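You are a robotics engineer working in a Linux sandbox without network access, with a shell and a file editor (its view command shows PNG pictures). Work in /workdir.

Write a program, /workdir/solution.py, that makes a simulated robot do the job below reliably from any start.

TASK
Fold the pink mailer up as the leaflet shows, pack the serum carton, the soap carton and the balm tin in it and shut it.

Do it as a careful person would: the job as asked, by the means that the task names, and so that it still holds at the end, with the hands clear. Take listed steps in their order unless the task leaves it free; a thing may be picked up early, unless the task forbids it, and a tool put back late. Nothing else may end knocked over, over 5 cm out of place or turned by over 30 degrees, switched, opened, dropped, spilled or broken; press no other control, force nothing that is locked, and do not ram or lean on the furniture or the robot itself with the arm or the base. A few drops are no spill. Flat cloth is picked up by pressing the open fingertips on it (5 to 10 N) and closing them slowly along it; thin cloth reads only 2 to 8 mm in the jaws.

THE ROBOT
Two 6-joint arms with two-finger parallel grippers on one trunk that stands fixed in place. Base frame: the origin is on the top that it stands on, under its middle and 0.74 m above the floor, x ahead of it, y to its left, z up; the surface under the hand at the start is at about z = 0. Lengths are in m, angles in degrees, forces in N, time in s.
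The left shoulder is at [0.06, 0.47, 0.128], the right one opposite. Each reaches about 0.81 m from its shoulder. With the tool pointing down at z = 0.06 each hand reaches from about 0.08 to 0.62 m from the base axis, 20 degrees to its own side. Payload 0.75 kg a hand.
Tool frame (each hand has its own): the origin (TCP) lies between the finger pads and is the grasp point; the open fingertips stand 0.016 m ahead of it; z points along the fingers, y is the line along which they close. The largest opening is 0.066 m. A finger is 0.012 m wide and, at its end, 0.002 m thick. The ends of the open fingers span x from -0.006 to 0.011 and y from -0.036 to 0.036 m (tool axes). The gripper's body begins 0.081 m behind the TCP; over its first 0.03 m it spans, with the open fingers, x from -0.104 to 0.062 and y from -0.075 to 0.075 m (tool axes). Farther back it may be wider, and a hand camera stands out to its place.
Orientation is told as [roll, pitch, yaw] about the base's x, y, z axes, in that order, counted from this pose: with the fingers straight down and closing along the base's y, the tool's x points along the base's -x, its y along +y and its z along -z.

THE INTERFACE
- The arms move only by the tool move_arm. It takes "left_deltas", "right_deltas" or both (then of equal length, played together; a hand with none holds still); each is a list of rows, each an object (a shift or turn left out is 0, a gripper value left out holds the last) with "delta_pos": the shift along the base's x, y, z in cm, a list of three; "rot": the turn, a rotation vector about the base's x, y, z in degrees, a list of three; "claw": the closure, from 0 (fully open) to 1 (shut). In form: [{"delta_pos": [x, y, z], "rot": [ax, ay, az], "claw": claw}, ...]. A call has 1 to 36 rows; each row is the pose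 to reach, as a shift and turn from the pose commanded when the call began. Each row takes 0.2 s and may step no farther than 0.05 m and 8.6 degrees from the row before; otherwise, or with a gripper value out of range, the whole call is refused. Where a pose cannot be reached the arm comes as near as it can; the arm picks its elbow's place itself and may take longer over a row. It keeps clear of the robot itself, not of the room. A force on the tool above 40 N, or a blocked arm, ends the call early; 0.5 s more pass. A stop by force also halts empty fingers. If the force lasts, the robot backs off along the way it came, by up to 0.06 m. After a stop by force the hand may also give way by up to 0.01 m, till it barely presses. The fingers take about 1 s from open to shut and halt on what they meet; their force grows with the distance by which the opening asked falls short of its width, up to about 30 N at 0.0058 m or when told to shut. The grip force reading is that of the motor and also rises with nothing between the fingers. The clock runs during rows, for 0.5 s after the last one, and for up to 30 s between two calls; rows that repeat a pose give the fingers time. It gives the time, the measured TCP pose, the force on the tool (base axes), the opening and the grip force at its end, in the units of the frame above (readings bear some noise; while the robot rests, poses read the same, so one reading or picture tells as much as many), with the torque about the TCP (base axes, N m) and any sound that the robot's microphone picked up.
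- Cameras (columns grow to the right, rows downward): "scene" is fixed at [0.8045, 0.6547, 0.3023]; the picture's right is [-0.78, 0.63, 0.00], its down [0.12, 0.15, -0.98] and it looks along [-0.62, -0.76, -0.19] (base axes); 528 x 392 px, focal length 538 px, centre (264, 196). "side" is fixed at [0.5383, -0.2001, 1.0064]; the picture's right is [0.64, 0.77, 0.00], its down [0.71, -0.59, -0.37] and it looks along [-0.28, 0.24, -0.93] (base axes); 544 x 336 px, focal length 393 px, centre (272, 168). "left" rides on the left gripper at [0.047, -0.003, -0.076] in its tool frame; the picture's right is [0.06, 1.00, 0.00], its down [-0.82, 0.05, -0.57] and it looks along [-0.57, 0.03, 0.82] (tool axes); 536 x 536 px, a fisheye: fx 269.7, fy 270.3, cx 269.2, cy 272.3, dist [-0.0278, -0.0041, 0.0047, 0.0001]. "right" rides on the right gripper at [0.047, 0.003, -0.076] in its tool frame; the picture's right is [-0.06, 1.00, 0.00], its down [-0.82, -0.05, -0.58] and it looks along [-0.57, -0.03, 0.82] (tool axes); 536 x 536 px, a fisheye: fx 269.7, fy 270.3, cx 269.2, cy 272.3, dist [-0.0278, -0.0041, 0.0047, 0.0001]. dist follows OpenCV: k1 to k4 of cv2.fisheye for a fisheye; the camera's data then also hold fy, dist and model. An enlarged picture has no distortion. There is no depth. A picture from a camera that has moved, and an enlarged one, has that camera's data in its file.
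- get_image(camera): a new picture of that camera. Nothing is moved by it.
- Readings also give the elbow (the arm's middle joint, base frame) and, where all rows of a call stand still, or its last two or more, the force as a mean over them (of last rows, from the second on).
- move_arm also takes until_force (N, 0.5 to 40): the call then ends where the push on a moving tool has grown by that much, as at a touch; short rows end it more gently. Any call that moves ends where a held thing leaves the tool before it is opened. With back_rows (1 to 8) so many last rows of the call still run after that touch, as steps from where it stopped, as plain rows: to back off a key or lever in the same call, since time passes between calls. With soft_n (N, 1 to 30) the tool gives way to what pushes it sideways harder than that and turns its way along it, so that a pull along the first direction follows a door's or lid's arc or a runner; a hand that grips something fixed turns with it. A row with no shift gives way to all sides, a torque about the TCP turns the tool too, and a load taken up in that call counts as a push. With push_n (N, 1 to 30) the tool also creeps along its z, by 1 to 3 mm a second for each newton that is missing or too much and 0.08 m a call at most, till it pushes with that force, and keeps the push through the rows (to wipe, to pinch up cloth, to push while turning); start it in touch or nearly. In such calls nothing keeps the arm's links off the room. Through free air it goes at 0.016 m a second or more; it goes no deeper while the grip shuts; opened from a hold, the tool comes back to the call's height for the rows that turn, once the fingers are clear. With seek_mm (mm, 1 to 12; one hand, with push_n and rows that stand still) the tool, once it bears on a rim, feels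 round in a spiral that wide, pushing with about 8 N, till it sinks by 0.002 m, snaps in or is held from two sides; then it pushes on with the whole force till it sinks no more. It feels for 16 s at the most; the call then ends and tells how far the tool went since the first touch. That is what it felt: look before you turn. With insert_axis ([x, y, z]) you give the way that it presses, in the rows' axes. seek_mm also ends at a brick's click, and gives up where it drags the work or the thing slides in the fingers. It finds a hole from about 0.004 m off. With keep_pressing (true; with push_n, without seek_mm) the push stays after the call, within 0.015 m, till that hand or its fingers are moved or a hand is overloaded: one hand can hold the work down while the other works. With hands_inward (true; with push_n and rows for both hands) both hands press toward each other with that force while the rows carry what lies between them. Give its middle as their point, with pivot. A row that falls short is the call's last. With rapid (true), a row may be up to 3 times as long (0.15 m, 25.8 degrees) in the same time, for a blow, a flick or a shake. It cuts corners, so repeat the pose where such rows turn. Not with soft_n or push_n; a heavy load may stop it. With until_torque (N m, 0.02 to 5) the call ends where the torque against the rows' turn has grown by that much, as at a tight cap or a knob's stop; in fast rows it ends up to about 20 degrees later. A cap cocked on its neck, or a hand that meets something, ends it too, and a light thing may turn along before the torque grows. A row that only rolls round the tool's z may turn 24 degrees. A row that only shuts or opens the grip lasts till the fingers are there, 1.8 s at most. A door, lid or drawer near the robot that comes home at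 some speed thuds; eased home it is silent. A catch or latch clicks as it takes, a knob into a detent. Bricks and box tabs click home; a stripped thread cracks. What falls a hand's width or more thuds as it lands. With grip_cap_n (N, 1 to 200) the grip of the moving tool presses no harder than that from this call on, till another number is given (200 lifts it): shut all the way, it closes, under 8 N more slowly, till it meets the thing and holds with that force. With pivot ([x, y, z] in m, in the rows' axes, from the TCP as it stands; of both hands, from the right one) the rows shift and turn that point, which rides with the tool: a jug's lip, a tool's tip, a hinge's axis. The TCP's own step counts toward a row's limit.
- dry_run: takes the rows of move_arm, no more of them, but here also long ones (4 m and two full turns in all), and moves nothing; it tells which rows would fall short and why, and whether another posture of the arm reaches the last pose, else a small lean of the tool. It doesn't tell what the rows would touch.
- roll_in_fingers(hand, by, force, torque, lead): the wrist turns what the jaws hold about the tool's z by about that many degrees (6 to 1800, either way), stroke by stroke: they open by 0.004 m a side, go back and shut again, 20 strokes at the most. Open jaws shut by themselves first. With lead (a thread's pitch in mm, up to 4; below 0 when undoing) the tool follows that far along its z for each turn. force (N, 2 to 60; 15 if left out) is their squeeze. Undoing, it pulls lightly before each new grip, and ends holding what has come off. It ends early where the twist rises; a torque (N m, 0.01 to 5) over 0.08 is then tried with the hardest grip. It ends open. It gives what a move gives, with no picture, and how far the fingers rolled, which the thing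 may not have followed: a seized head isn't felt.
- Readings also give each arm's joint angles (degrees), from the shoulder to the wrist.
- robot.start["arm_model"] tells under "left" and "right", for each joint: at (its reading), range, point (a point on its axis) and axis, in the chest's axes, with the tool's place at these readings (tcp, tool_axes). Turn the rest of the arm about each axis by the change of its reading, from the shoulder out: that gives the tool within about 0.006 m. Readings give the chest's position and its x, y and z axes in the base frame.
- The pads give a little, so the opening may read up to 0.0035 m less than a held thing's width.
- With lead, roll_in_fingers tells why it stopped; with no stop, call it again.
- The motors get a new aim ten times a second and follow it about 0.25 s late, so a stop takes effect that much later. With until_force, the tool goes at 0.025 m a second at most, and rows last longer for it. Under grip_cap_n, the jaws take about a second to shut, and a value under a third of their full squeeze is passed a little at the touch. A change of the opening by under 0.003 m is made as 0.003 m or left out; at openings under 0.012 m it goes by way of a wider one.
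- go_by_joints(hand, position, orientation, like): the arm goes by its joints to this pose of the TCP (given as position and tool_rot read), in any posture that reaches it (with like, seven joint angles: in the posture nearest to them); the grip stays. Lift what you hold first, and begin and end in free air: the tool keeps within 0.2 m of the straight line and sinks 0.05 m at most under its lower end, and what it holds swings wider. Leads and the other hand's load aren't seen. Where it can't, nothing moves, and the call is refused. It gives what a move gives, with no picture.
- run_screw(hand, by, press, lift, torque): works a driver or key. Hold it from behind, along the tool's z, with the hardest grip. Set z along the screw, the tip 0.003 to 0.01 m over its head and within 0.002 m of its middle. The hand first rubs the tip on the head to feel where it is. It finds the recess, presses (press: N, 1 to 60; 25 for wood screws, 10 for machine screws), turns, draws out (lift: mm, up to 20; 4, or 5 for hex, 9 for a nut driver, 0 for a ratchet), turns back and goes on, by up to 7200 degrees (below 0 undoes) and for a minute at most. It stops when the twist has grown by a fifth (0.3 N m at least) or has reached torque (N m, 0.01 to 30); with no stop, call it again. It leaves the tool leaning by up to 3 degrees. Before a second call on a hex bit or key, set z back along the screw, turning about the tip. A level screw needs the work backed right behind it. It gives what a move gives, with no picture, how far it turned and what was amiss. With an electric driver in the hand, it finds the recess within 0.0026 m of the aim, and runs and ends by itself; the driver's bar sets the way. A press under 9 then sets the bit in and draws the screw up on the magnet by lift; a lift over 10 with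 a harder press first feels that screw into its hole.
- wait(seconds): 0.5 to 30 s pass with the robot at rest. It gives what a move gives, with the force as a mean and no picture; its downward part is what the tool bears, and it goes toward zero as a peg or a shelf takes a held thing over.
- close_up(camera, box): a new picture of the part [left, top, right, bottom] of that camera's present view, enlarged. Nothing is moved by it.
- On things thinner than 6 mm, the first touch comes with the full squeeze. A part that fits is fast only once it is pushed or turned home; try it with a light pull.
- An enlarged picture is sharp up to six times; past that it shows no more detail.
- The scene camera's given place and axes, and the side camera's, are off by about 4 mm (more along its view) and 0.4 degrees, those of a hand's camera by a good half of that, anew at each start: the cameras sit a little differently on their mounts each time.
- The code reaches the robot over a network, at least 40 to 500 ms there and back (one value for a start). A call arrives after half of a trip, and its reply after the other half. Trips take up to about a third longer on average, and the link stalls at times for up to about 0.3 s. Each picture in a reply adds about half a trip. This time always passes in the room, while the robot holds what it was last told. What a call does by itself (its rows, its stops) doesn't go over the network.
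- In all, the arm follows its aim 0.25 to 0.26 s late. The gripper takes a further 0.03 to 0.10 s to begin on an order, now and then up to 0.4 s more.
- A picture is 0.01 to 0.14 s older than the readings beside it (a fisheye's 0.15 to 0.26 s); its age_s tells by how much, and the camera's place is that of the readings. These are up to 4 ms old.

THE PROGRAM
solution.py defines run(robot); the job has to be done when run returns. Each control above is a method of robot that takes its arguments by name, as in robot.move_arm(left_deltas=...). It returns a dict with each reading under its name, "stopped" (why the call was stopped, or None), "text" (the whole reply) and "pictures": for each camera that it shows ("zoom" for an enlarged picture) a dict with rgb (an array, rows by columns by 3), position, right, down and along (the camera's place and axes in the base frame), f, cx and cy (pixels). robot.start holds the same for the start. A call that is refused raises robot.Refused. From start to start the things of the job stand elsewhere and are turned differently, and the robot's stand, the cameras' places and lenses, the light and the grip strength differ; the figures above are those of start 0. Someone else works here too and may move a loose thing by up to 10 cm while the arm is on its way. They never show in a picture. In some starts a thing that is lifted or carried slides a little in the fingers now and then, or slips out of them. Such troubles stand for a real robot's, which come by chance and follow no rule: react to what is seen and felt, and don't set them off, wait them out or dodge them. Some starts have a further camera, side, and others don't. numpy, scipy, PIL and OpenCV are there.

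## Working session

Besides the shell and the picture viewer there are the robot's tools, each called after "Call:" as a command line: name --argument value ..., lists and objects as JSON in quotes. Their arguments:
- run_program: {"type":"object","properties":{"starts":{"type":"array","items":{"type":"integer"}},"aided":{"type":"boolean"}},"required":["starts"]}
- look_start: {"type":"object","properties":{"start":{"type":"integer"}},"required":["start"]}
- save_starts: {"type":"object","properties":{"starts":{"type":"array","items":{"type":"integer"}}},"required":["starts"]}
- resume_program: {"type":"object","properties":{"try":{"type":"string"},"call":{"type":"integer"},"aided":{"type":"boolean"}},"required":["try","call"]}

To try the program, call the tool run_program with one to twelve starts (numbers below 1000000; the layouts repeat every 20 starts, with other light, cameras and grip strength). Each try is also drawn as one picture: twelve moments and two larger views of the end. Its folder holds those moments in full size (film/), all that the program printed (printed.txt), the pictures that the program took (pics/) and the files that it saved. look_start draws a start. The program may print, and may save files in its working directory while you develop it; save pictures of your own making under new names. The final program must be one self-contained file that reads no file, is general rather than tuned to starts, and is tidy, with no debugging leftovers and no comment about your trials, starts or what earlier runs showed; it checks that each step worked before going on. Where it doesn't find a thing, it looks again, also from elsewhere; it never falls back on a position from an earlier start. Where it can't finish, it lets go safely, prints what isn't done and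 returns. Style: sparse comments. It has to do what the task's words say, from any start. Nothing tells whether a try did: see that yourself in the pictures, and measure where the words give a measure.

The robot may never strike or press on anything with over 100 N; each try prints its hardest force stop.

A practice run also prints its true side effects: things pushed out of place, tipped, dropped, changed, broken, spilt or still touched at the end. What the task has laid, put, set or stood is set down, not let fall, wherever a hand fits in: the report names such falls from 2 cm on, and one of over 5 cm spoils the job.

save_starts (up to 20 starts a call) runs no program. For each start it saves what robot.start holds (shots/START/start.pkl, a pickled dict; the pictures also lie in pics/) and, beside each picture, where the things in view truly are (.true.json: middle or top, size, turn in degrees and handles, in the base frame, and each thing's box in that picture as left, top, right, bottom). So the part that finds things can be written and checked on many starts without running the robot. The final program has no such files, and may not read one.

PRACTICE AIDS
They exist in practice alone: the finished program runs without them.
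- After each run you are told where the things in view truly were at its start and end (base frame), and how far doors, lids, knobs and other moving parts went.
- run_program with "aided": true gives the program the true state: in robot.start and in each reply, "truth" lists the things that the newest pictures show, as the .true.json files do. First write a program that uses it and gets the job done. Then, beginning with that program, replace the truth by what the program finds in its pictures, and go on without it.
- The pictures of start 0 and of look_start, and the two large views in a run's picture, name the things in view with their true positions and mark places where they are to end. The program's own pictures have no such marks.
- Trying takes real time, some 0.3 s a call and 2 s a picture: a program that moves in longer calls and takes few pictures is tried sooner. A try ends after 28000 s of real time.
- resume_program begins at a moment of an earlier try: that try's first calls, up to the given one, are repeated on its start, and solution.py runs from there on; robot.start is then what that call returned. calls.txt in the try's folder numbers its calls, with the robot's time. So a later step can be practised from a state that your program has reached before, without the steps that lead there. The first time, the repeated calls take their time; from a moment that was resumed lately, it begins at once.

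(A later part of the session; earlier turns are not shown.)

```bash
cd /workdir; wc -l dev/*.py; cat mk; cat dev/job.py
```

```text
    34 dev/base.py
    63 dev/calib.py
    90 dev/devx.py
    20 dev/e2.py
    15 dev/e6.py
    26 dev/ev.py
     2 dev/h.py
    26 dev/handmodel.py
    98 dev/items.py
    17 dev/items_ev.py
   313 dev/job.py
   102 dev/kin.py
    50 dev/model.py
   410 dev/plan.py
   178 dev/rig.py
    78 dev/sim.py
    21 dev/story.py
    11 dev/tabs.py
    53 dev/tools.py
   193 dev/track.py
   137 dev/vision.py
  1937 total
#!/bin/bash
# usage: mk 'dev_run args' ['run globs', step]
cd /workdir/dev; cat $(cat LIB) > ../solution.py
if [ -n "$2" ]; then python3 -c "
import base64,glob,pickle,sys
out=[]
for pat in '$2'.split():
    f=sorted(glob.glob('/workdir/runs/'+pat))[-1]; d=pickle.load(open(f+'/dev.pkl','rb')); S=d['marks']['$3']
    if 't' not in S: r=[e['reply'] for e in d['log'][:S['calls']-d['base']] if 'right_position' in e['reply']][-1]; S['t']=r['t']; S['p']=r['right_position']
    out.append(S); print(f,'resume at call',S['calls'],file=sys.stderr)
print('import base64\nSTATES=pickle.loads(base64.b64decode(%r))'%base64.b64encode(pickle.dumps(out)))" >> ../solution.py; fi
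echo "def run(robot): dev_run(robot,$1)" >> ../solution.py; python3 -m py_compile ../solution.py; date


# ---------------------------------------------------------------- handling

FOLD_PLACE, PACK_PLACE = vec(279, -128, 4), vec(236, -14, 0)
BOX = {'front': 90, 'back': 90, **{(name, s): 90 for name in ('front ear', 'back ear', 'outer', 'top', 'inner') for s in (1, -1)}}


def other(h): return HANDS[h == 'left']
def along(z, x): return np.c_[x, np.cross(z, x), z]
def inward(h, lean, spin=90): return ori(-90 * SIDE[h], lean, spin * SIDE[h])


def by_lower_tip(point, axes, width=OPEN, push=np.zeros(3)):
    """The pose that brings the lower of the two fingertips to this point."""
    return Pose(point + axes[:, 1] * np.sign(axes[2, 1]) * width / 2, axes, width, push)


def on_panel(pose, panel, **angles):
    """Carries a pose on the flat blank along with a panel of the erected box."""
    return pose.within(*frames({**BOX, **angles})[panel])


class Hands:
    """Moves given in the mailer's frame."""

    def __init__(self, rig, place):
        self.rig, self.place, self.angles, self.effort = rig, place, {}, 1.

    def world(self, paths): return {h: [to.within(*placed(self.place)) for to in path] for h, path in paths.items()}

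    def local(self, pose):
        p, R = placed(self.place)
        return pose.within(-R.T @ p, R.T)

    def aim(self, h): return self.local(self.rig.arms[h].aim)
    def pose(self, h): return self.local(self.rig.pose(h))
    def go(self, step=25., turn=6., hold=0, lead=.9, **paths): self.rig.go(step, turn, hold, lead, **self.world(paths))
    def travel(self, hold=0, **paths): self.rig.travel(hold=hold, **self.world(paths))

    def rise(self, h, z):
        now = self.aim(h)
        if now.at[2] < z - 1:
            self.go(**{h: [now.moved(4 * UP), now.moved(max(z - now.at[2], 4) * UP)]})

    def against(self, h, path, share=.7, **options):
        """Takes this hand along the path while the other, which holds the mailer, bears against its push."""
        holder = self.aim(other(h))
        bearing = [holder.but(push=holder.push * UP - share * to.push * [1, 1, 0]) for to in path]
        self.go(**options, **{h: path, other(h): bearing})

    def land(self, h, to, start=70):
        """Comes down on what lies at this pose, and learns the fingertips' height from the touch."""
        self.travel(**{h: [to.moved(start * UP)]})
        self.go(step=15, **{h: [to.moved(14 * UP), to.moved(7 * UP)]})
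        self.rig.settle(h, tries=2)
        self.go(step=2.5, **{h: [to.moved(-UP), to.moved(-UP).but(push=-3 * UP)]})
        arm = self.rig.arms[h]
        arm.low = np.clip(arm.low + self.pose(h).at[2] - to.at[2], -6, 6)

    def pin(self, h, to, force, start):
        """Holds the mailer down with the fingertips."""
        self.land(h, to.moved((CARD + 5 * abs(to.axes[2, 0]) + 2 * abs(to.axes[2, 1])) * UP), start)
        arm = self.rig.arms[h]
        arm.aim, arm.way, arm.trim = self.rig.pose(h).but(width=to.width), np.zeros(6), np.zeros(6)
        self.go(**{h: [self.aim(h).but(push=-force * UP)]})

    def drag(self, hands, to):
        """Slides the mailer, which these hands hold, to another place; it arrives as they ease off."""
        grips, paths = {h: self.aim(h) for h in hands}, {}
        for h, grip in grips.items():
            way = [grip.within(*placed(self.place + t * (to - self.place))) for t in (0, .02, .3, .6, .9, 1)]
            paths[h] = [b.but(push=grip.push + share * (1 - grip.push[2]) * unit(b.at - a.at + 1e-9))
                        for a, b, share in zip(way, way[1:], (.2, .35, .35, .35, .25))]
        self.rig.go(12, 3, **paths)
        self.place = to
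        self.go(hold=1, **{h: [grip.but(push=share * grip.push) for share in (.6, .3, 0)] for h, grip in grips.items()})

    def lift(self, h, hinge, out, length, angle, force, lean=8):
        """Raises a flat panel by the friction of one fingertip on its edge, till the crease takes a set."""
        force *= self.effort
        axes, gap = ori(atan(-out[1], -out[0]), lean, -90 if out[1] < 0 else 90), 5.85 / sin(lean)
        def at(a, r, force=0., width=gap):
            way = out * cos(a) + UP * sin(a)
            return by_lower_tip(hinge + r * way, axes, width, -force * way)
        beside = at(0, length + 3, width=gap + 12)
        self.land(h, beside, 80)
        self.go(step=1.4, **{h: [beside.moved(3 * UP), beside.moved(.2 * UP)]})
        self.go(hold=2, **{h: [self.aim(h).but(width=gap)]})
        catch = [self.aim(h).but(push=-f * out - UP) for f in (force / 3, force * 2 / 3, force)]
        self.against(h, catch)
        self.against(h, [at(a, length - 3, force) for a in np.r_[2:angle + 1:4]], lead=0)
        self.against(h, [at(angle, length), at(angle - 4, length + 14)], step=6)

    def fold(self, h, hinge, out, length, axes, width, angle, force, wait=0):
        """Gets a fingertip under a raised panel and pushes it over."""
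        def at(a, r, force=0.):
            normal = UP * cos(a) - out * sin(a)
            return by_lower_tip(hinge + r * (out * cos(a) + UP * sin(a)) + 1.5 * (UP - normal), axes, width, force * normal)
        self.travel(**{h: [at(45, length + 45)]})
        self.go(step=15, **{h: [at(8, length + 18)]})
        self.against(h, [at(a, length - 13, force * np.clip(a / 25 - 1, 0, 1)) for a in np.linspace(10, angle, 19)], step=8, hold=3)
        if wait:
            self.rig.call('wait', seconds=wait)
        self.against(h, [at(a, length - 13) for a in np.linspace(angle, 75, 8)] + [at(70, length + 20)], step=10)

    # The ears

    def sweep_front_ear(self, h):
        """Pushes the ear round its upright hinge, low down, so that the wall stays where it is."""
        s = SIDE[h]
        def at(a, force=0.):
            way, normal = vec(-sin(a), s * cos(a), 0), vec(-cos(a), -s * sin(a), 0)
            axes = ori(-s * np.interp(a, [40, 120], [135, 90]), 38, 90 * s)
            return Pose(vec(60, 94.5 * s, 16) + 44 * way - 4 * normal, axes, 0, force * normal)
        self.travel(**{h: [at(-80).moved(70 * UP)]})
        self.go(step=12, **{h: [at(a, 2 * (a > -30)) for a in np.r_[-80:131:10]]})
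        self.go(step=15, **{h: [at(a) for a in (110, 85, 60, 40)] + [at(40).moved(65 * UP)]})

    def crease_front_ear(self, h):
        """Brings the ear on round with one finger and pinches it against the wall."""
        s = SIDE[h]
        axes, hinge = inward(h, 10 if s < 0 else 18, 0), vec(60, 94.5 * s, 40)
        def at(a): return Pose(hinge + 40 * vec(-sin(a), s * cos(a), 0) + [OPEN / 2, 0, 0], axes)
        self.travel(**{h: [at(25).moved(45 * UP)]})
        self.go(step=12, **{h: [at(a) for a in np.r_[25:131:15]]})
        self.go(step=5, hold=8, **{h: [Pose(hinge + [-2, -35 * s, 0], axes, 0)]})
        self.go(step=5, **{h: [at(135)]})
        self.go(step=12, **{h: [at(a) for a in (115, 95, 75)]})

    def on_back_ear(self, angle, width=0, press=0):
        up, out = vec(-cos(angle), 0, sin(angle)), vec(sin(angle), 0, cos(angle))
        axes = ori(180, np.interp(angle, [0, 20, 70, 93], [-64, -38, 6, 27]), 180)
        return Pose(vec(-59, -94.5, 1.5) + 9 * up + 44 * out, axes, width, -press * UP)

    def raise_back_wall(self, angle):
        """Swings the wall up by its ear, gripped so near the hinge that pressing down holds the mailer in place."""
        grip = self.on_back_ear(angle, 24)
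        self.travel(right=[grip.moved(80 * UP), grip.moved(45 * UP)])
        self.go(step=12, right=[grip])
        self.rig.settle('right')
        self.go(hold=4, right=[grip.but(width=0)])
        self.go(step=4, turn=4, hold=2,
                right=[self.on_back_ear(a, 0, np.interp(a, [70, 93], [12, 14])) for a in np.linspace(angle, 93, 16)])
        # The ears now stand on the floor and the wall leans in, where it would jam the side wall.
        height = self.pose('right').at[2] + 3.3
        for _ in range(6):
            short = height - self.pose('right').at[2]
            if short > .6:
                self.go(hold=1, right=[self.aim('right').moved(.8 * short * UP).but(push=self.aim('right').push)])

    def leave_back_ear(self):
        self.go(hold=2, right=[self.aim('right').but(push=0 * UP), self.aim('right').but(width=22, push=0 * UP)])
        self.go(right=[self.aim('right').moved(vec(15, 0, 75))])

    # The side walls

    def on_side(self, h, finger, outer, top, inner, r, lean, width, force):
        """The inward (finger = 1) or outward (-1) fingertip on the inner wall, r from its crease."""
        s = SIDE[h]
        def way(a): return vec(0, s * cos(a), sin(a))
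        total = outer + top + inner
        tip = vec(8, 98 * s, 1.5) + 61.5 * way(outer) + 6 * way(outer + top) + r * way(total) + 1.5 * way(total - 90)
        return Pose(tip - finger * way(180 - lean) * width / 2, inward(h, lean), width, force * way(total + 90))

    def along_side(self, h, finger, *stages, hold=0):
        stages, path = vec(*stages), []
        for a, b in zip(stages, stages[1:]):
            n = int(max(abs(b - a)[:3].max() / 7, abs(b - a)[3] / 8, abs(b - a)[6] / 4, 1))
            path += [self.on_side(h, finger, *(a + t * (b - a))) for t in np.linspace(0, 1, n + 1)[1:]]
        self.against(h, path, .8, step=12, hold=hold)

    def raise_side(self, h):
        """Gets a finger under the lifted inner wall and pushes it up until the outer wall stands."""
        start = 0, 0, 9, 66, 35, 40, 0
        self.travel(**{h: [self.on_side(h, -1, *start).moved(60 * UP)]})
        self.go(step=15, **{h: [self.on_side(h, -1, *start)]})
        self.along_side(h, -1, start, (0, 0, 11, 42, 35, 40, 0), (0, 10, 25, 42, 35, 40, 2.5), (90, 10, 25, 42, 35, 40, 2.5))
        self.along_side(h, -1, (90, 10, 25, 42, 35, 40, 0), (25, 5, 20, 42, 35, OPEN, 0))

    def crease_top(self, h):
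        """Pushes so near the wall's two creases that the outer one has to give."""
        def at(outer, top, inner, force, lean=35): return outer, top, inner, 7.5, lean, OPEN, force
        self.go(step=10, **{h: [self.on_side(h, -1, *at(25, 5, 20, 0))]})
        self.rig.settle(h, tries=2)
        self.along_side(h, -1, at(25, 5, 20, 0), at(90, 5, 20, 3))
        self.along_side(h, -1, at(90, 5, 20, 3), at(90, 10, 25, 13), at(90, 50, 25, 14))
        self.along_side(h, -1, at(90, 50, 25, 14), at(90, 100, 25, 16, 20), hold=12)
        self.along_side(h, -1, at(90, 100, 25, 16, 20), at(88, 60, 20, 2), at(32, 48, 15, 0))
        self.go(**{h: [self.aim(h).moved(vec(0, 25 * SIDE[h], 45)), self.aim(h).moved(vec(0, 60 * SIDE[h], 70))]})

    def astride(self, h, width, z, down=0., v=95):
        return Pose(vec(8, SIDE[h] * v, z), inward(h, 0), width, -down * UP)

    def roll_side(self, h):
        """One finger stands the outer wall up, the other rolls the inner wall down over the ears."""
        s = SIDE[h]
        def at(a, r=48, lean=48, width=50, force=3.):
            normal = vec(0, -s * sin(a), cos(a))
            tip = vec(8, s * (98 + r * cos(a)), 1.5 + r * sin(a)) - 1.5 * normal
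            return by_lower_tip(tip, inward(h, lean), width, force * normal)
        def squeezing(width, z, down): return self.astride(h, width, z, down, 99.5 - max(width, 9) / 2)
        near = at(42, force=0).moved(vec(0, 55 * s, 0))
        self.travel(**{h: [near.moved(90 * UP), near]})
        self.go(step=10, **{h: [at(42, force=1)]})
        self.go(step=8, **{h: [at(a) for a in range(48, 91, 6)]})
        self.go(step=6, **{h: [at(90, 38, 35, 58, 2)]})
        self.along_side(h, 1, (90, 72, 20, 40, 35, 58, 3), (90, 92, 25, 40, 14, 48, 4), (90, 95, 40, 40, 0, 38, 4))
        self.go(step=4, hold=2, **{h: [squeezing(38, 15, 3)]})
        self.go(hold=3, **{h: [squeezing(w, 13, 5) for w in (34, 30, 26, 22, 18, 14, 10, 5, 0)]})

    def leave_side(self, h):
        """Bears down while the pinch eases, so that the slipping fingers draw the tabs into their slots."""
        self.go(**{h: [self.astride(h, 0, 13, down) for down in (10, 15)]})
        for force in (15, 10, 6):
            self.rig.limit_grip(h, force)
        self.go(hold=1, **{h: [self.astride(h, 16, 13, 8), self.astride(h, 24, 13)]})
        self.rig.limit_grip(h)
        self.go(**{h: [self.astride(h, 24, 85)]})

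    def seat_side(self, s):
        """Presses on the inner edge of the wall's top, which drives the tabs home."""
        def at(z, force=0.): return Pose(vec(14, 91 * s, z), Ry(12) @ inward('right', 8 * s, 180), 0, -force * UP)
        self.travel(right=[at(125), at(90)])
        self.go(step=5, right=[at(72)])
        self.rig.settle('right')
        self.go(step=3, hold=2, right=[at(65, f) for f in (0, 5, 10, 15, 20)])
        self.go(right=[at(66), at(90)])

    def take_side(self, h):
        self.travel(**{h: [self.astride(h, 26, 85)]})
        self.go(step=12, **{h: [self.astride(h, 26, 30)]})
        self.rig.settle(h)
        self.go(hold=4, **{h: [self.astride(h, 0, 30)]})
        self.go(**{h: [self.astride(h, 0, 30, 6)]})

    def let_side_go(self, h):
        self.go(hold=3, **{h: [self.aim(h).but(push=0 * UP), self.aim(h).but(width=24, push=0 * UP)]})
        self.rise(h, 90)

    # The lid

    def on_tuck(self, h, angle, width=0, down=0., back=0.):
        s = SIDE[h]
        axes = along(vec(cos(35), -s * sin(35), 0), vec(sin(35), s * cos(35), 0))
        return on_panel(Pose(vec(-250, 10 * s, 1.5) - back * axes[:, 2], axes, width), 'tuck', tuck=angle).but(push=-down * UP)

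    def take_tuck(self, h, angle):
        self.travel(**{h: [self.on_tuck(h, angle, 40, back=130), self.on_tuck(h, angle, 40, back=70)]})
        self.go(step=15, **{h: [self.on_tuck(h, angle, 40)]})
        self.rig.settle(h)
        self.go(hold=5, **{h: [self.on_tuck(h, angle)]})

    def crease_tuck(self, h):
        self.go(hold=2, **{h: [self.on_tuck(h, a, 0, 8) for a in range(0, 106, 5)]})
        self.go(**{h: [self.on_tuck(h, a, 0, 8) for a in range(100, 54, -5)]})

    def leave_tuck(self, h, angle):
        self.go(hold=2, **{h: [self.on_tuck(h, angle), self.on_tuck(h, angle, 24)]})
        self.go(**{h: [self.on_tuck(h, angle, 24, back=110)]})

    def on_wing(self, h, angle, force=0.):
        s, width = SIDE[h], 12 + 40 * max(sin(angle), 0)
        at = vec(40 * sin(angle) - 59.5 - width / 2, s * (89 + 40 * cos(angle)), 119)
        return Pose(at, ori(-87 * s, 68), width, force * vec(max(cos(angle), 0), -s * sin(angle), 0))

    def pinch_wing(self, h):
        """Brings the wing round with one finger and pinches it against the lid."""
        start = self.on_wing(h, -45)
        self.travel(**{h: [start.moved(vec(30, 95 * SIDE[h], 50)), start.moved(vec(0, 45 * SIDE[h], 5)), start]})
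        self.rig.settle(h, tries=2)
        self.against(h, [self.on_wing(h, a, np.interp(a, [-10, 15], [0, 2.5])) for a in range(-41, 156, 7)], step=8)
        self.against(h, [self.on_wing(h, 180).moved(vec(8, 0, 0)).but(width=0)], hold=5)

    def leave_wing(self, h):
        path = [self.on_wing(h, a) for a in range(165, 74, -10)]
        self.go(step=8, **{h: path + [path[-1].moved(vec(0, 60 * SIDE[h], 25))]})

    def shut_lid(self):
        """One finger bends the tuck under and the other brings the lid down, with the left hand behind the box."""
        def spot(panel, u, tuck, lid, force, off=0.):
            return on_panel(Pose(vec(u, 15, -off), DOWN, 0, force * UP), panel, tuck=tuck, lid=lid)

        def held(tip, finger, slope, width, push):
            return Pose(tip - finger * width / 2 * vec(cos(slope), 0, -sin(slope)), Ry(slope) @ ori(90, 15), width, push)

        def bending(tuck, off=0.):
            front = spot('tuck', -263, tuck, 0, np.interp(tuck, [55, 105], [0, 5]), off)
            return held(front.at, 1, np.interp(tuck, [60, 107], [-5, -22]), np.interp(tuck, [60, 107], [46, 35]), front.push)

        def corner(lid):
            front = spot('tuck', -263, 107, lid, 5)
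            rear = spot('lid', np.interp(lid, [0, 50], [-216, -203]), 107, lid, min(lid / 10, 3))
            way = front.at - rear.at
            return held(front.at, 1, atan(-way[2], way[0]), np.linalg.norm(way), front.push + rear.push)

        def pressing(lid, slope, width, force, off=0.):
            rear = spot('lid', -203, 90, lid, force, off)
            return held(rear.at, -1, slope, width, rear.push)

        def both(path, hold=0):
            self.go(step=6, hold=hold, right=path, left=[stop.but(push=vec(max(.2 * to.push[2] - to.push[0], 0), 0, 0)) for to in path])

        stop = Pose(vec(-63, 32, 45), ori(-47 - np.clip(self.place[2], -8, 8), 72), 0)
        self.travel(left=[stop.moved(vec(-30, 160, 80)), stop.moved(vec(-20, 40, 15)), stop.moved(vec(-6, 0, 0))],
                    right=[bending(40, 25).moved(vec(0, -150, 40)), bending(40, 25), bending(40, 4)])
        self.rig.settle(*HANDS)
        both([bending(t) for t in range(44, 108, 7)])
        both([corner(a) for a in range(2, 69, 3)])
        both([pressing(68, 24, 48, 4), pressing(69, 20, OPEN, 4)], 1)
        both([pressing(a, np.interp(a, [70, 85], [18, 0]), OPEN, 5) for a in range(71, 91, 2)] + [pressing(90, 0, OPEN, 9)], 10)
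        both([pressing(90, 0, OPEN, 0), pressing(90, 0, OPEN, 0, 20)])
        self.go(left=[stop.moved(vec(-20, 40, 10)), stop.moved(vec(-45, 140, 60))])
```

```bash
cd /workdir; cat dev/plan.py
```

```text
# ---------------------------------------------------------------- the job

AHEAD = vec(1, 0, 0)
FOOT = 47.   # the radius of the trunk's foot


def lookout(h, u, z=160): return Pose(vec(u, 165 * SIDE[h], z), inward(h, 18))


class Job(Hands):
    def __init__(self, rig, place):
        super().__init__(rig, place)
        self.holding = None

    def loose(self):
        """A raised back wall that no side wall holds springs back, and the lid's weight then tips the floor up."""
        return ('floor', 'back', 'lid') if self.angles.get('back', 0) > 10 and not self.closed(1) else ()

    def measure(self, h, *names):
        """Takes the mailer's place and the named angles from this hand's picture and the scene camera's, if they show it."""
        before = Shape(self.place, self.angles)
        centre = vec(*self.place[:2], 85 if self.angles.get('back', 0) > 60 else 40)
        view = self.rig.look(h)
        shape = follow(before, [view, self.rig.zoom(centre, 155)], names)
        if shape.fit < .72:
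            views = [view, self.rig.zoom(centre, 280)]
            moved = follow(before, views, names, 112, 32, 8)
            shape = moved if moved.fit > shape.fit + .05 else shape
            if self.loose():
                more = tuple(dict.fromkeys(self.loose() + names))
                swung = follow(before, views, more)
                shape, names = (swung, more) if swung.fit > shape.fit + .1 else (shape, names)
        self.shape = shape  # dev
        if shape.fit > .55:
            self.place = shape.place
            for name in names:
                self.angles.update({part: shape.angles[part] for part in guesses(name)[0]})
        return shape.fit > .55

    def see(self, h, *names):
        """Looks at the mailer from this hand's side; where that fails, from other places."""
        self.rise(h, 135)
        spot = lookout(h, -25 if any(name[0] == 'back ear' for name in names) else 25)
        if np.linalg.norm(self.aim(h).at - spot.at) > (12 if names else 60):
            self.travel(hold=2, **{h: [spot]})
        if self.measure(h, *names):
            return
        for u, z in ((40, 215), (-10, 190)):
            self.travel(hold=2, **{h: [lookout(h, u, z)]})
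            if self.measure(h, *names):
                return
        raise Stuck('the mailer cannot be made out')

    def make_room(self, h):
        self.rise(h, 135)
        self.rig.travel(**{h: [Pose(vec(300, 220 * SIDE[h] - 80, 190), inward(h, 10))]})

    def bend(self, crease):
        """How far a crease stands bent; for a side wall, its three together."""
        return sum(self.angles.get(name, 0) for name in (side_wall(crease[1], 0, 0, 0) if crease[0] == 'outer' else [crease]))

    def closed(self, s): return self.angles.get(('outer', s), 0) > 80

    def square(self, slack=(7, 7, 2.5)):
        """Slides the mailer to where both hands reach all of it and the trunk's foot is not over it."""
        for _ in range(3):
            (p, R), flat = placed(self.place), self.bend(('outer', 1)) < 12
            free = np.linalg.norm(p + RIM @ R.T, axis=1).min() > FOOT or self.angles.get('back', 0) > 10
            if free and (abs(self.place - FOLD_PLACE) * [1, 1, flat] < slack).all():
                return
            self.release()
            for h in HANDS:
                self.rise(h, 135)
            if flat:
                for h in HANDS:
                    self.pin(h, Pose(vec(30, 132 * SIDE[h], 0), inward(h, 14), 0), 6, 90)
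                self.drag(HANDS, FOLD_PLACE)
                self.rise('left', 135)
            else:
                self.pin('right', Pose(vec(-10, -39, 0), inward('right', 10, 180), 0), 6, 135)
                self.drag(['right'], np.r_[FOLD_PLACE[:2], self.place[2]])
            self.see('right')

    def hold(self, h, u, v, axes):
        if self.holding != (h, u, v):
            near = self.aim(h).at[2] < 30
            self.rise(h, 22)
            self.pin(h, Pose(vec(u, v, 0), axes, 0), 24, 18 if near else 130)
            self.holding = h, u, v
            self.see(other(h))
            if np.linalg.norm(self.pose(h).at[:2] - [u, v]) > 14:
                raise Stuck('the mailer has moved under the fingers')

    def hold_behind_front(self, u): self.hold('left', u, -22, ori(-35, 38, 90))

    def lift_front(self):
        self.hold_behind_front(22)
        self.lift('right', vec(59, -28, 0), AHEAD, 61.3, 64, 15, 18)
        self.angles['front'] = 25
        self.see('right', 'front')

    def fold_front(self):
        self.hold_behind_front(-18)
        self.fold('right', vec(59, -22, 0), AHEAD, 61.3, ori(150, 45, 90), 0, 166, 9, 10)
        self.angles.update({'front': 96, ('front ear', 1): -45, ('front ear', -1): -45})
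        self.see('right', 'front')

    def hold_beside(self, h, u):
        self.hold(other(h), u, *((45, ori(-65, 35, 90)) if h == 'right' else (-39, inward('right', 10, 180))))

    def lift_back_ear(self, h):
        self.hold_beside(h, -84)
        self.lift(h, vec(-84, 94.5 * SIDE[h], 0), vec(0, SIDE[h], 0), 55.8, 62, 7)
        self.angles['back ear', SIDE[h]] = 25
        self.see(h, ('back ear', SIDE[h]))

    def fold_back_ear(self, h):
        self.hold_beside(h, -84)
        self.fold(h, vec(-84, 94.5 * SIDE[h], 0), vec(0, SIDE[h], 0), 55.8, inward(h, 32), 46, 173, 2)
        self.angles['back ear', SIDE[h]] = 92
        self.see(h, ('back ear', SIDE[h]))

    def fold_front_ear(self, h):
        self.hold_for_side(h)
        self.sweep_front_ear(h)
        self.crease_front_ear(h)
        self.angles.update({('front ear', SIDE[h]): 94, 'front': 88})
        self.see(h, 'front', ('front ear', SIDE[h]))

    def hold_for_side(self, h):
        if h == 'left':
            self.hold_beside(h, -24)
        else:
            self.hold_box()

    def hold_box(self):
        if self.holding != 'wall':
            self.take_side('left')
            self.holding = 'wall'
            self.gripping('left', 5, 14, 'the side wall')
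            self.see('right')

    def lift_side(self, h):
        s = SIDE[h]
        self.hold_for_side(h)
        self.lift(h, vec(0, 162.5 * s, 0), vec(0, s, 0), 62.7, 70, 9)
        self.angles.update(side_wall(s, 0, 0, 23))
        self.see(h, ('outer', s))

    def crease_side(self, h):
        s = SIDE[h]
        self.hold_for_side(h)
        self.raise_side(h)
        self.crease_top(h)
        self.angles.update(side_wall(s, 41, 54, 26))
        self.see(h, ('outer', s))

    def hold_back_wall(self):
        if self.holding != 'back ear':
            self.holding = None
            self.see('right', *self.loose())
            self.raise_back_wall(self.angles.get('back', 0))
            self.holding = 'back ear'
            self.angles.update(back=90, floor=0)
        self.gripping('right', .6, 6, 'the back ear')
        self.see('left', 'back')
        if self.angles['back'] < 70:
            raise Stuck('the back wall does not stand')
        self.angles['back'] = 90

    def release(self):
        if self.holding == 'back ear':
            self.leave_back_ear()
            if not self.closed(1):
                self.angles['back'] = .55 * self.angles['back'] - 5
        elif self.holding == 'wall':
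            self.let_side_go('left')
        elif self.holding in (('tuck', 'left'), ('tuck', 'right')):
            self.leave_tuck(self.holding[1], self.angles.get('tuck', 0))
        elif self.holding == 'item' and self.rig.width('left') > 15:
            self.put_back()
        self.holding, self.rig.carrying = None, False

    def close_side(self, h):
        s = SIDE[h]
        self.hold_back_wall() if h == 'left' else self.hold_box()
        self.rig.heard = 0
        self.roll_side(h)
        self.leave_side(h)
        self.angles.update(side_wall(s, 90, 85, 95))
        self.see(h, ('outer', s))

    def lock_side(self, h):
        """Each of the wall's two tabs clicks as it goes home; if they do not, the wall is rolled over again."""
        s = SIDE[h]
        for _ in range(3):
            if self.closed(s):
                if h == 'left':
                    self.make_room('left')
                    self.release()
                    self.see('right')
                self.seat_side(s)
                self.see('right', ('outer', s))
                if self.closed(s) and self.rig.heard >= 2:
                    return
            self.close_side(h)
        raise Stuck('the tabs do not go home')

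    def bring_box(self):
        self.hold_box()
        self.make_room('right')
        self.drag(['left'], PACK_PLACE)
        self.release()
        self.see('left')
        if (abs(self.place - PACK_PLACE) > [16, 16, 9]).any():
            raise Stuck('the box is not where it is to be packed')

    def gripping(self, h, least, most, what):
        if not least < self.rig.width(h) < most:
            raise Stuck('%s is not between the fingers' % what)

    def spot(self, item): return Finder(item, self.rig.look('left')).search()

    def find(self, item):
        for x, y, yaw in ((265, 215, 80), (330, 130, 40), (300, 320, 70), (275, 10, 0), (360, 40, 20), (230, 250, 90)):
            self.rise('left', 135)
            self.rig.travel(hold=2, left=[Pose(vec(x, y, 150), Rz(yaw) @ ori(180, 8, 180))])
            found = self.spot(item)
            if found:
                return found
        raise Stuck('the %s is nowhere to be seen' % item.name)

    def stowed(self, item, found):
        at, axes = self.local(Pose(*found))[:2]
        return np.linalg.norm(at[:2] - item.spot) < 18 and (item.round or abs(axes[1, 0]) < sin(20))

    def rate_in_box(self, item):
        p, R = placed(self.place)
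        return Finder(item, self.rig.look('left')).climb(p + R @ [*item.spot, CARD], R, (1, 1, 0, 0, 0, 1))[0]

    def reach_for(self, item, found):
        """Brings the open fingers over the item till it is seen to lie right under them; gives the pose to grip it at."""
        def grip_at(p, R):
            yaw = np.interp(p[1], [110, 170], [0, 70]) if item.round else (atan(R[1, 0], R[0, 0]) + 62) % 180 - 62
            return item.grip.within(p, Rz(min(yaw, 104)))
        take = grip_at(*found)
        for _ in range(5):
            far = np.linalg.norm((self.rig.arms['left'].aim.at - take.at)[:2]) > 15
            if far:
                self.rise('left', 100)
            self.rig.travel(left=[take.moved(95 * UP)] * int(far) + [take.moved(38 * UP)])
            self.rig.settle('left', tries=1)
            before, take = take, grip_at(*self.spot(item) or self.find(item))
            if np.linalg.norm(take.at - before.at) < 7 and self.rig.arms['left'].aim.at[2] < 70:
                return take
        raise Stuck('the %s does not stay put' % item.name)

    def slide_of(self, item):
        """How far the held item has slid along its length and its height."""
        hand, grip = self.rig.pose('left'), item.grip
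        R = hand.axes @ grip.axes.T
        p = hand.at - R @ grip.at
        rating, now, turned = Finder(item, self.rig.look('left')).climb(p, R, (1, 0, 1, 0, 1, 0))
        slide = R.T @ (now - p) * (rating > .5)
        print('held', item.name, round(rating, 2), (R.T @ (now - p)).round(1), vr(R.T @ turned).round(1), round(self.rig.width('left'), 1))  # dev
        return np.clip(slide - np.clip(slide, -2, 2), -14, 14)

    def put_back(self):
        rig, held = self.rig, self.taken.but(width=0)
        if np.linalg.norm((rig.pose('left').at - held.at)[:2]) > 15:
            self.rise('left', 100)
            rig.travel(left=[held.moved(90 * UP)])
        rig.go(step=10, left=[held])
        rig.go(hold=3, left=[self.taken])
        self.rise('left', 100)

    def pack(self, item):
        rig, wide, found = self.rig, item.size[1], self.find(item)
        if self.stowed(item, found):
            return
        take = self.taken = self.reach_for(item, found)
        rig.go(step=10, left=[take.moved((item.size[2] - 3) * UP)])
        rig.settle('left')
        rig.go(step=10, left=[take])
        rig.go(hold=5, left=[take.but(width=0)])
        self.holding, rig.carrying = 'item', True
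        self.gripping('left', wide - 5, wide + 3, 'the ' + item.name)
        held = item.grip.but(width=0)
        put = held.within(vec(*item.spot, CARD + wide / 2 * abs(sin(item.tilt))), Rx(item.tilt))
        rig.go(step=15, left=[take.moved(80 * UP).but(width=0)])
        gate = [held.moved(vec(35, 170, 95))] * int(self.aim('left').at[1] > 140)
        self.travel(left=gate + [put.moved(vec(10, 10, 85))])
        if not self.measure('left'):
            raise Stuck('the box cannot be made out')
        put = put.moved(-self.slide_of(item))
        self.gripping('left', wide - 5, wide + 3, 'the ' + item.name)
        self.go(step=15, left=[put.moved(70 * UP), put.moved(30 * UP)])
        rig.settle('left')
        self.go(step=6, left=[put.moved(-UP)])
        self.holding, rig.carrying = None, False
        self.go(hold=3, left=[put.but(width=wide + 5)])
        self.go(step=15, hold=1, left=[put.moved(by).but(width=wide + 5) for by in (60 * UP, vec(15, 15, 95))])
        if self.rate_in_box(item) < .4:
            raise Stuck('the %s is not in the box' % item.name)
        self.see('left')

    def hold_tuck(self, h):
        if self.holding != ('tuck', h):
            self.take_tuck(h, self.angles.get('tuck', 0))
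            self.holding = 'tuck', h
            self.gripping(h, .6, 6, 'the tuck flap')
            self.go(**{h: [self.aim(h).but(push=-8 * UP)]})

    def fold_tuck(self):
        self.hold_tuck('left')
        self.crease_tuck('left')
        self.angles['tuck'] = 55
        self.see('right', 'tuck')

    def fold_wing(self, h):
        self.hold_tuck(other(h))
        if h == 'left':
            self.see(h)
        self.pinch_wing(h)
        self.leave_wing(h)
        self.angles['wing', SIDE[h]] = 96
        self.see(h, ('wing', SIDE[h]))
        self.release()
        self.see(other(h))

    def shut(self):
        self.shut_lid()
        self.angles['lid'] = 90
        self.see('right', 'lid')

    def stages(self):
        """In the leaflet's order: the action, its argument, and the crease that has to stand at so many degrees after it."""
        yield self.square, None, None, 0
        yield self.lift_front, None, 'front', 13
        yield self.fold_front, None, 'front', 84
        for h in ('right', 'left'):
            yield self.lift_back_ear, h, ('back ear', SIDE[h]), 14
            yield self.fold_back_ear, h, ('back ear', SIDE[h]), 82
        for h in HANDS:
            yield self.fold_front_ear, h, ('front ear', SIDE[h]), 80
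            yield self.lift_side, h, ('outer', SIDE[h]), 14
            yield self.crease_side, h, ('outer', SIDE[h]), 92
            yield self.close_side, h, ('outer', SIDE[h]), 250
            yield self.lock_side, h, None, 0
        yield self.bring_box, None, None, 0
        for item in ITEMS:
            yield self.pack, item, None, 0
        yield self.fold_tuck, None, 'tuck', 28
        for h in ('right', 'left'):
            yield self.fold_wing, h, ('wing', SIDE[h]), 84
        yield self.shut, None, 'lid', 82

    def let_go(self):
        """Opens both hands and draws them back the way their fingers point."""
        self.release()
        for h in HANDS:
            self.rig.limit_grip(h)
            now = self.pose(h)
            if now.at[2] < 150:
                now = now.but(width=min(now.width + 16, OPEN))
                back = now.moved(-70 * now.axes[:, 2])
                self.go(hold=3, **{h: [now]})
                self.go(step=15, **{h: [back, back.moved(max(140 - back.at[2], 0) * UP)]})

    def do(self, action, argument, crease, least):
        """Tries a step till it is seen to have worked."""
        why = None
        for attempt in range(6):
            self.effort = 1 + .07 * attempt
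            try:
                if why:
                    print('Starting a step anew, as', why)
                    self.let_go()
                    self.see('right', *[crease] * bool(crease))
                    if crease and self.bend(crease) >= least:
                        return
                why = None
                if not self.closed(1):
                    self.square((18, 18, 7))
                action(*[argument] * bool(argument))
                if not crease or self.bend(crease) >= least:
                    return
            except Stuck as trouble:
                why = str(trouble)
        raise Stuck(why or 'the card did not keep its fold')


def run(robot):
    rig, job, todo = Rig(robot), None, ['folding, packing and shutting the mailer']
    try:
        job = Job(rig, calibrate(rig))
        job.see('right')
        stages = list(job.stages())
        todo = [' '.join(filter(None, (action.__name__.replace('_', ' '), getattr(what, 'name', what)))) for action, what, *_ in stages]
        for stage in stages:
            job.do(*stage)
            todo.pop(0)
        print('The mailer is folded, packed and shut.')
    except Stuck as trouble:
        print('Stopped, as %s. Not done: %s.' % (trouble, ', '.join(todo)))
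        if job:
            with contextlib.suppress(Stuck):
                job.let_go()
```

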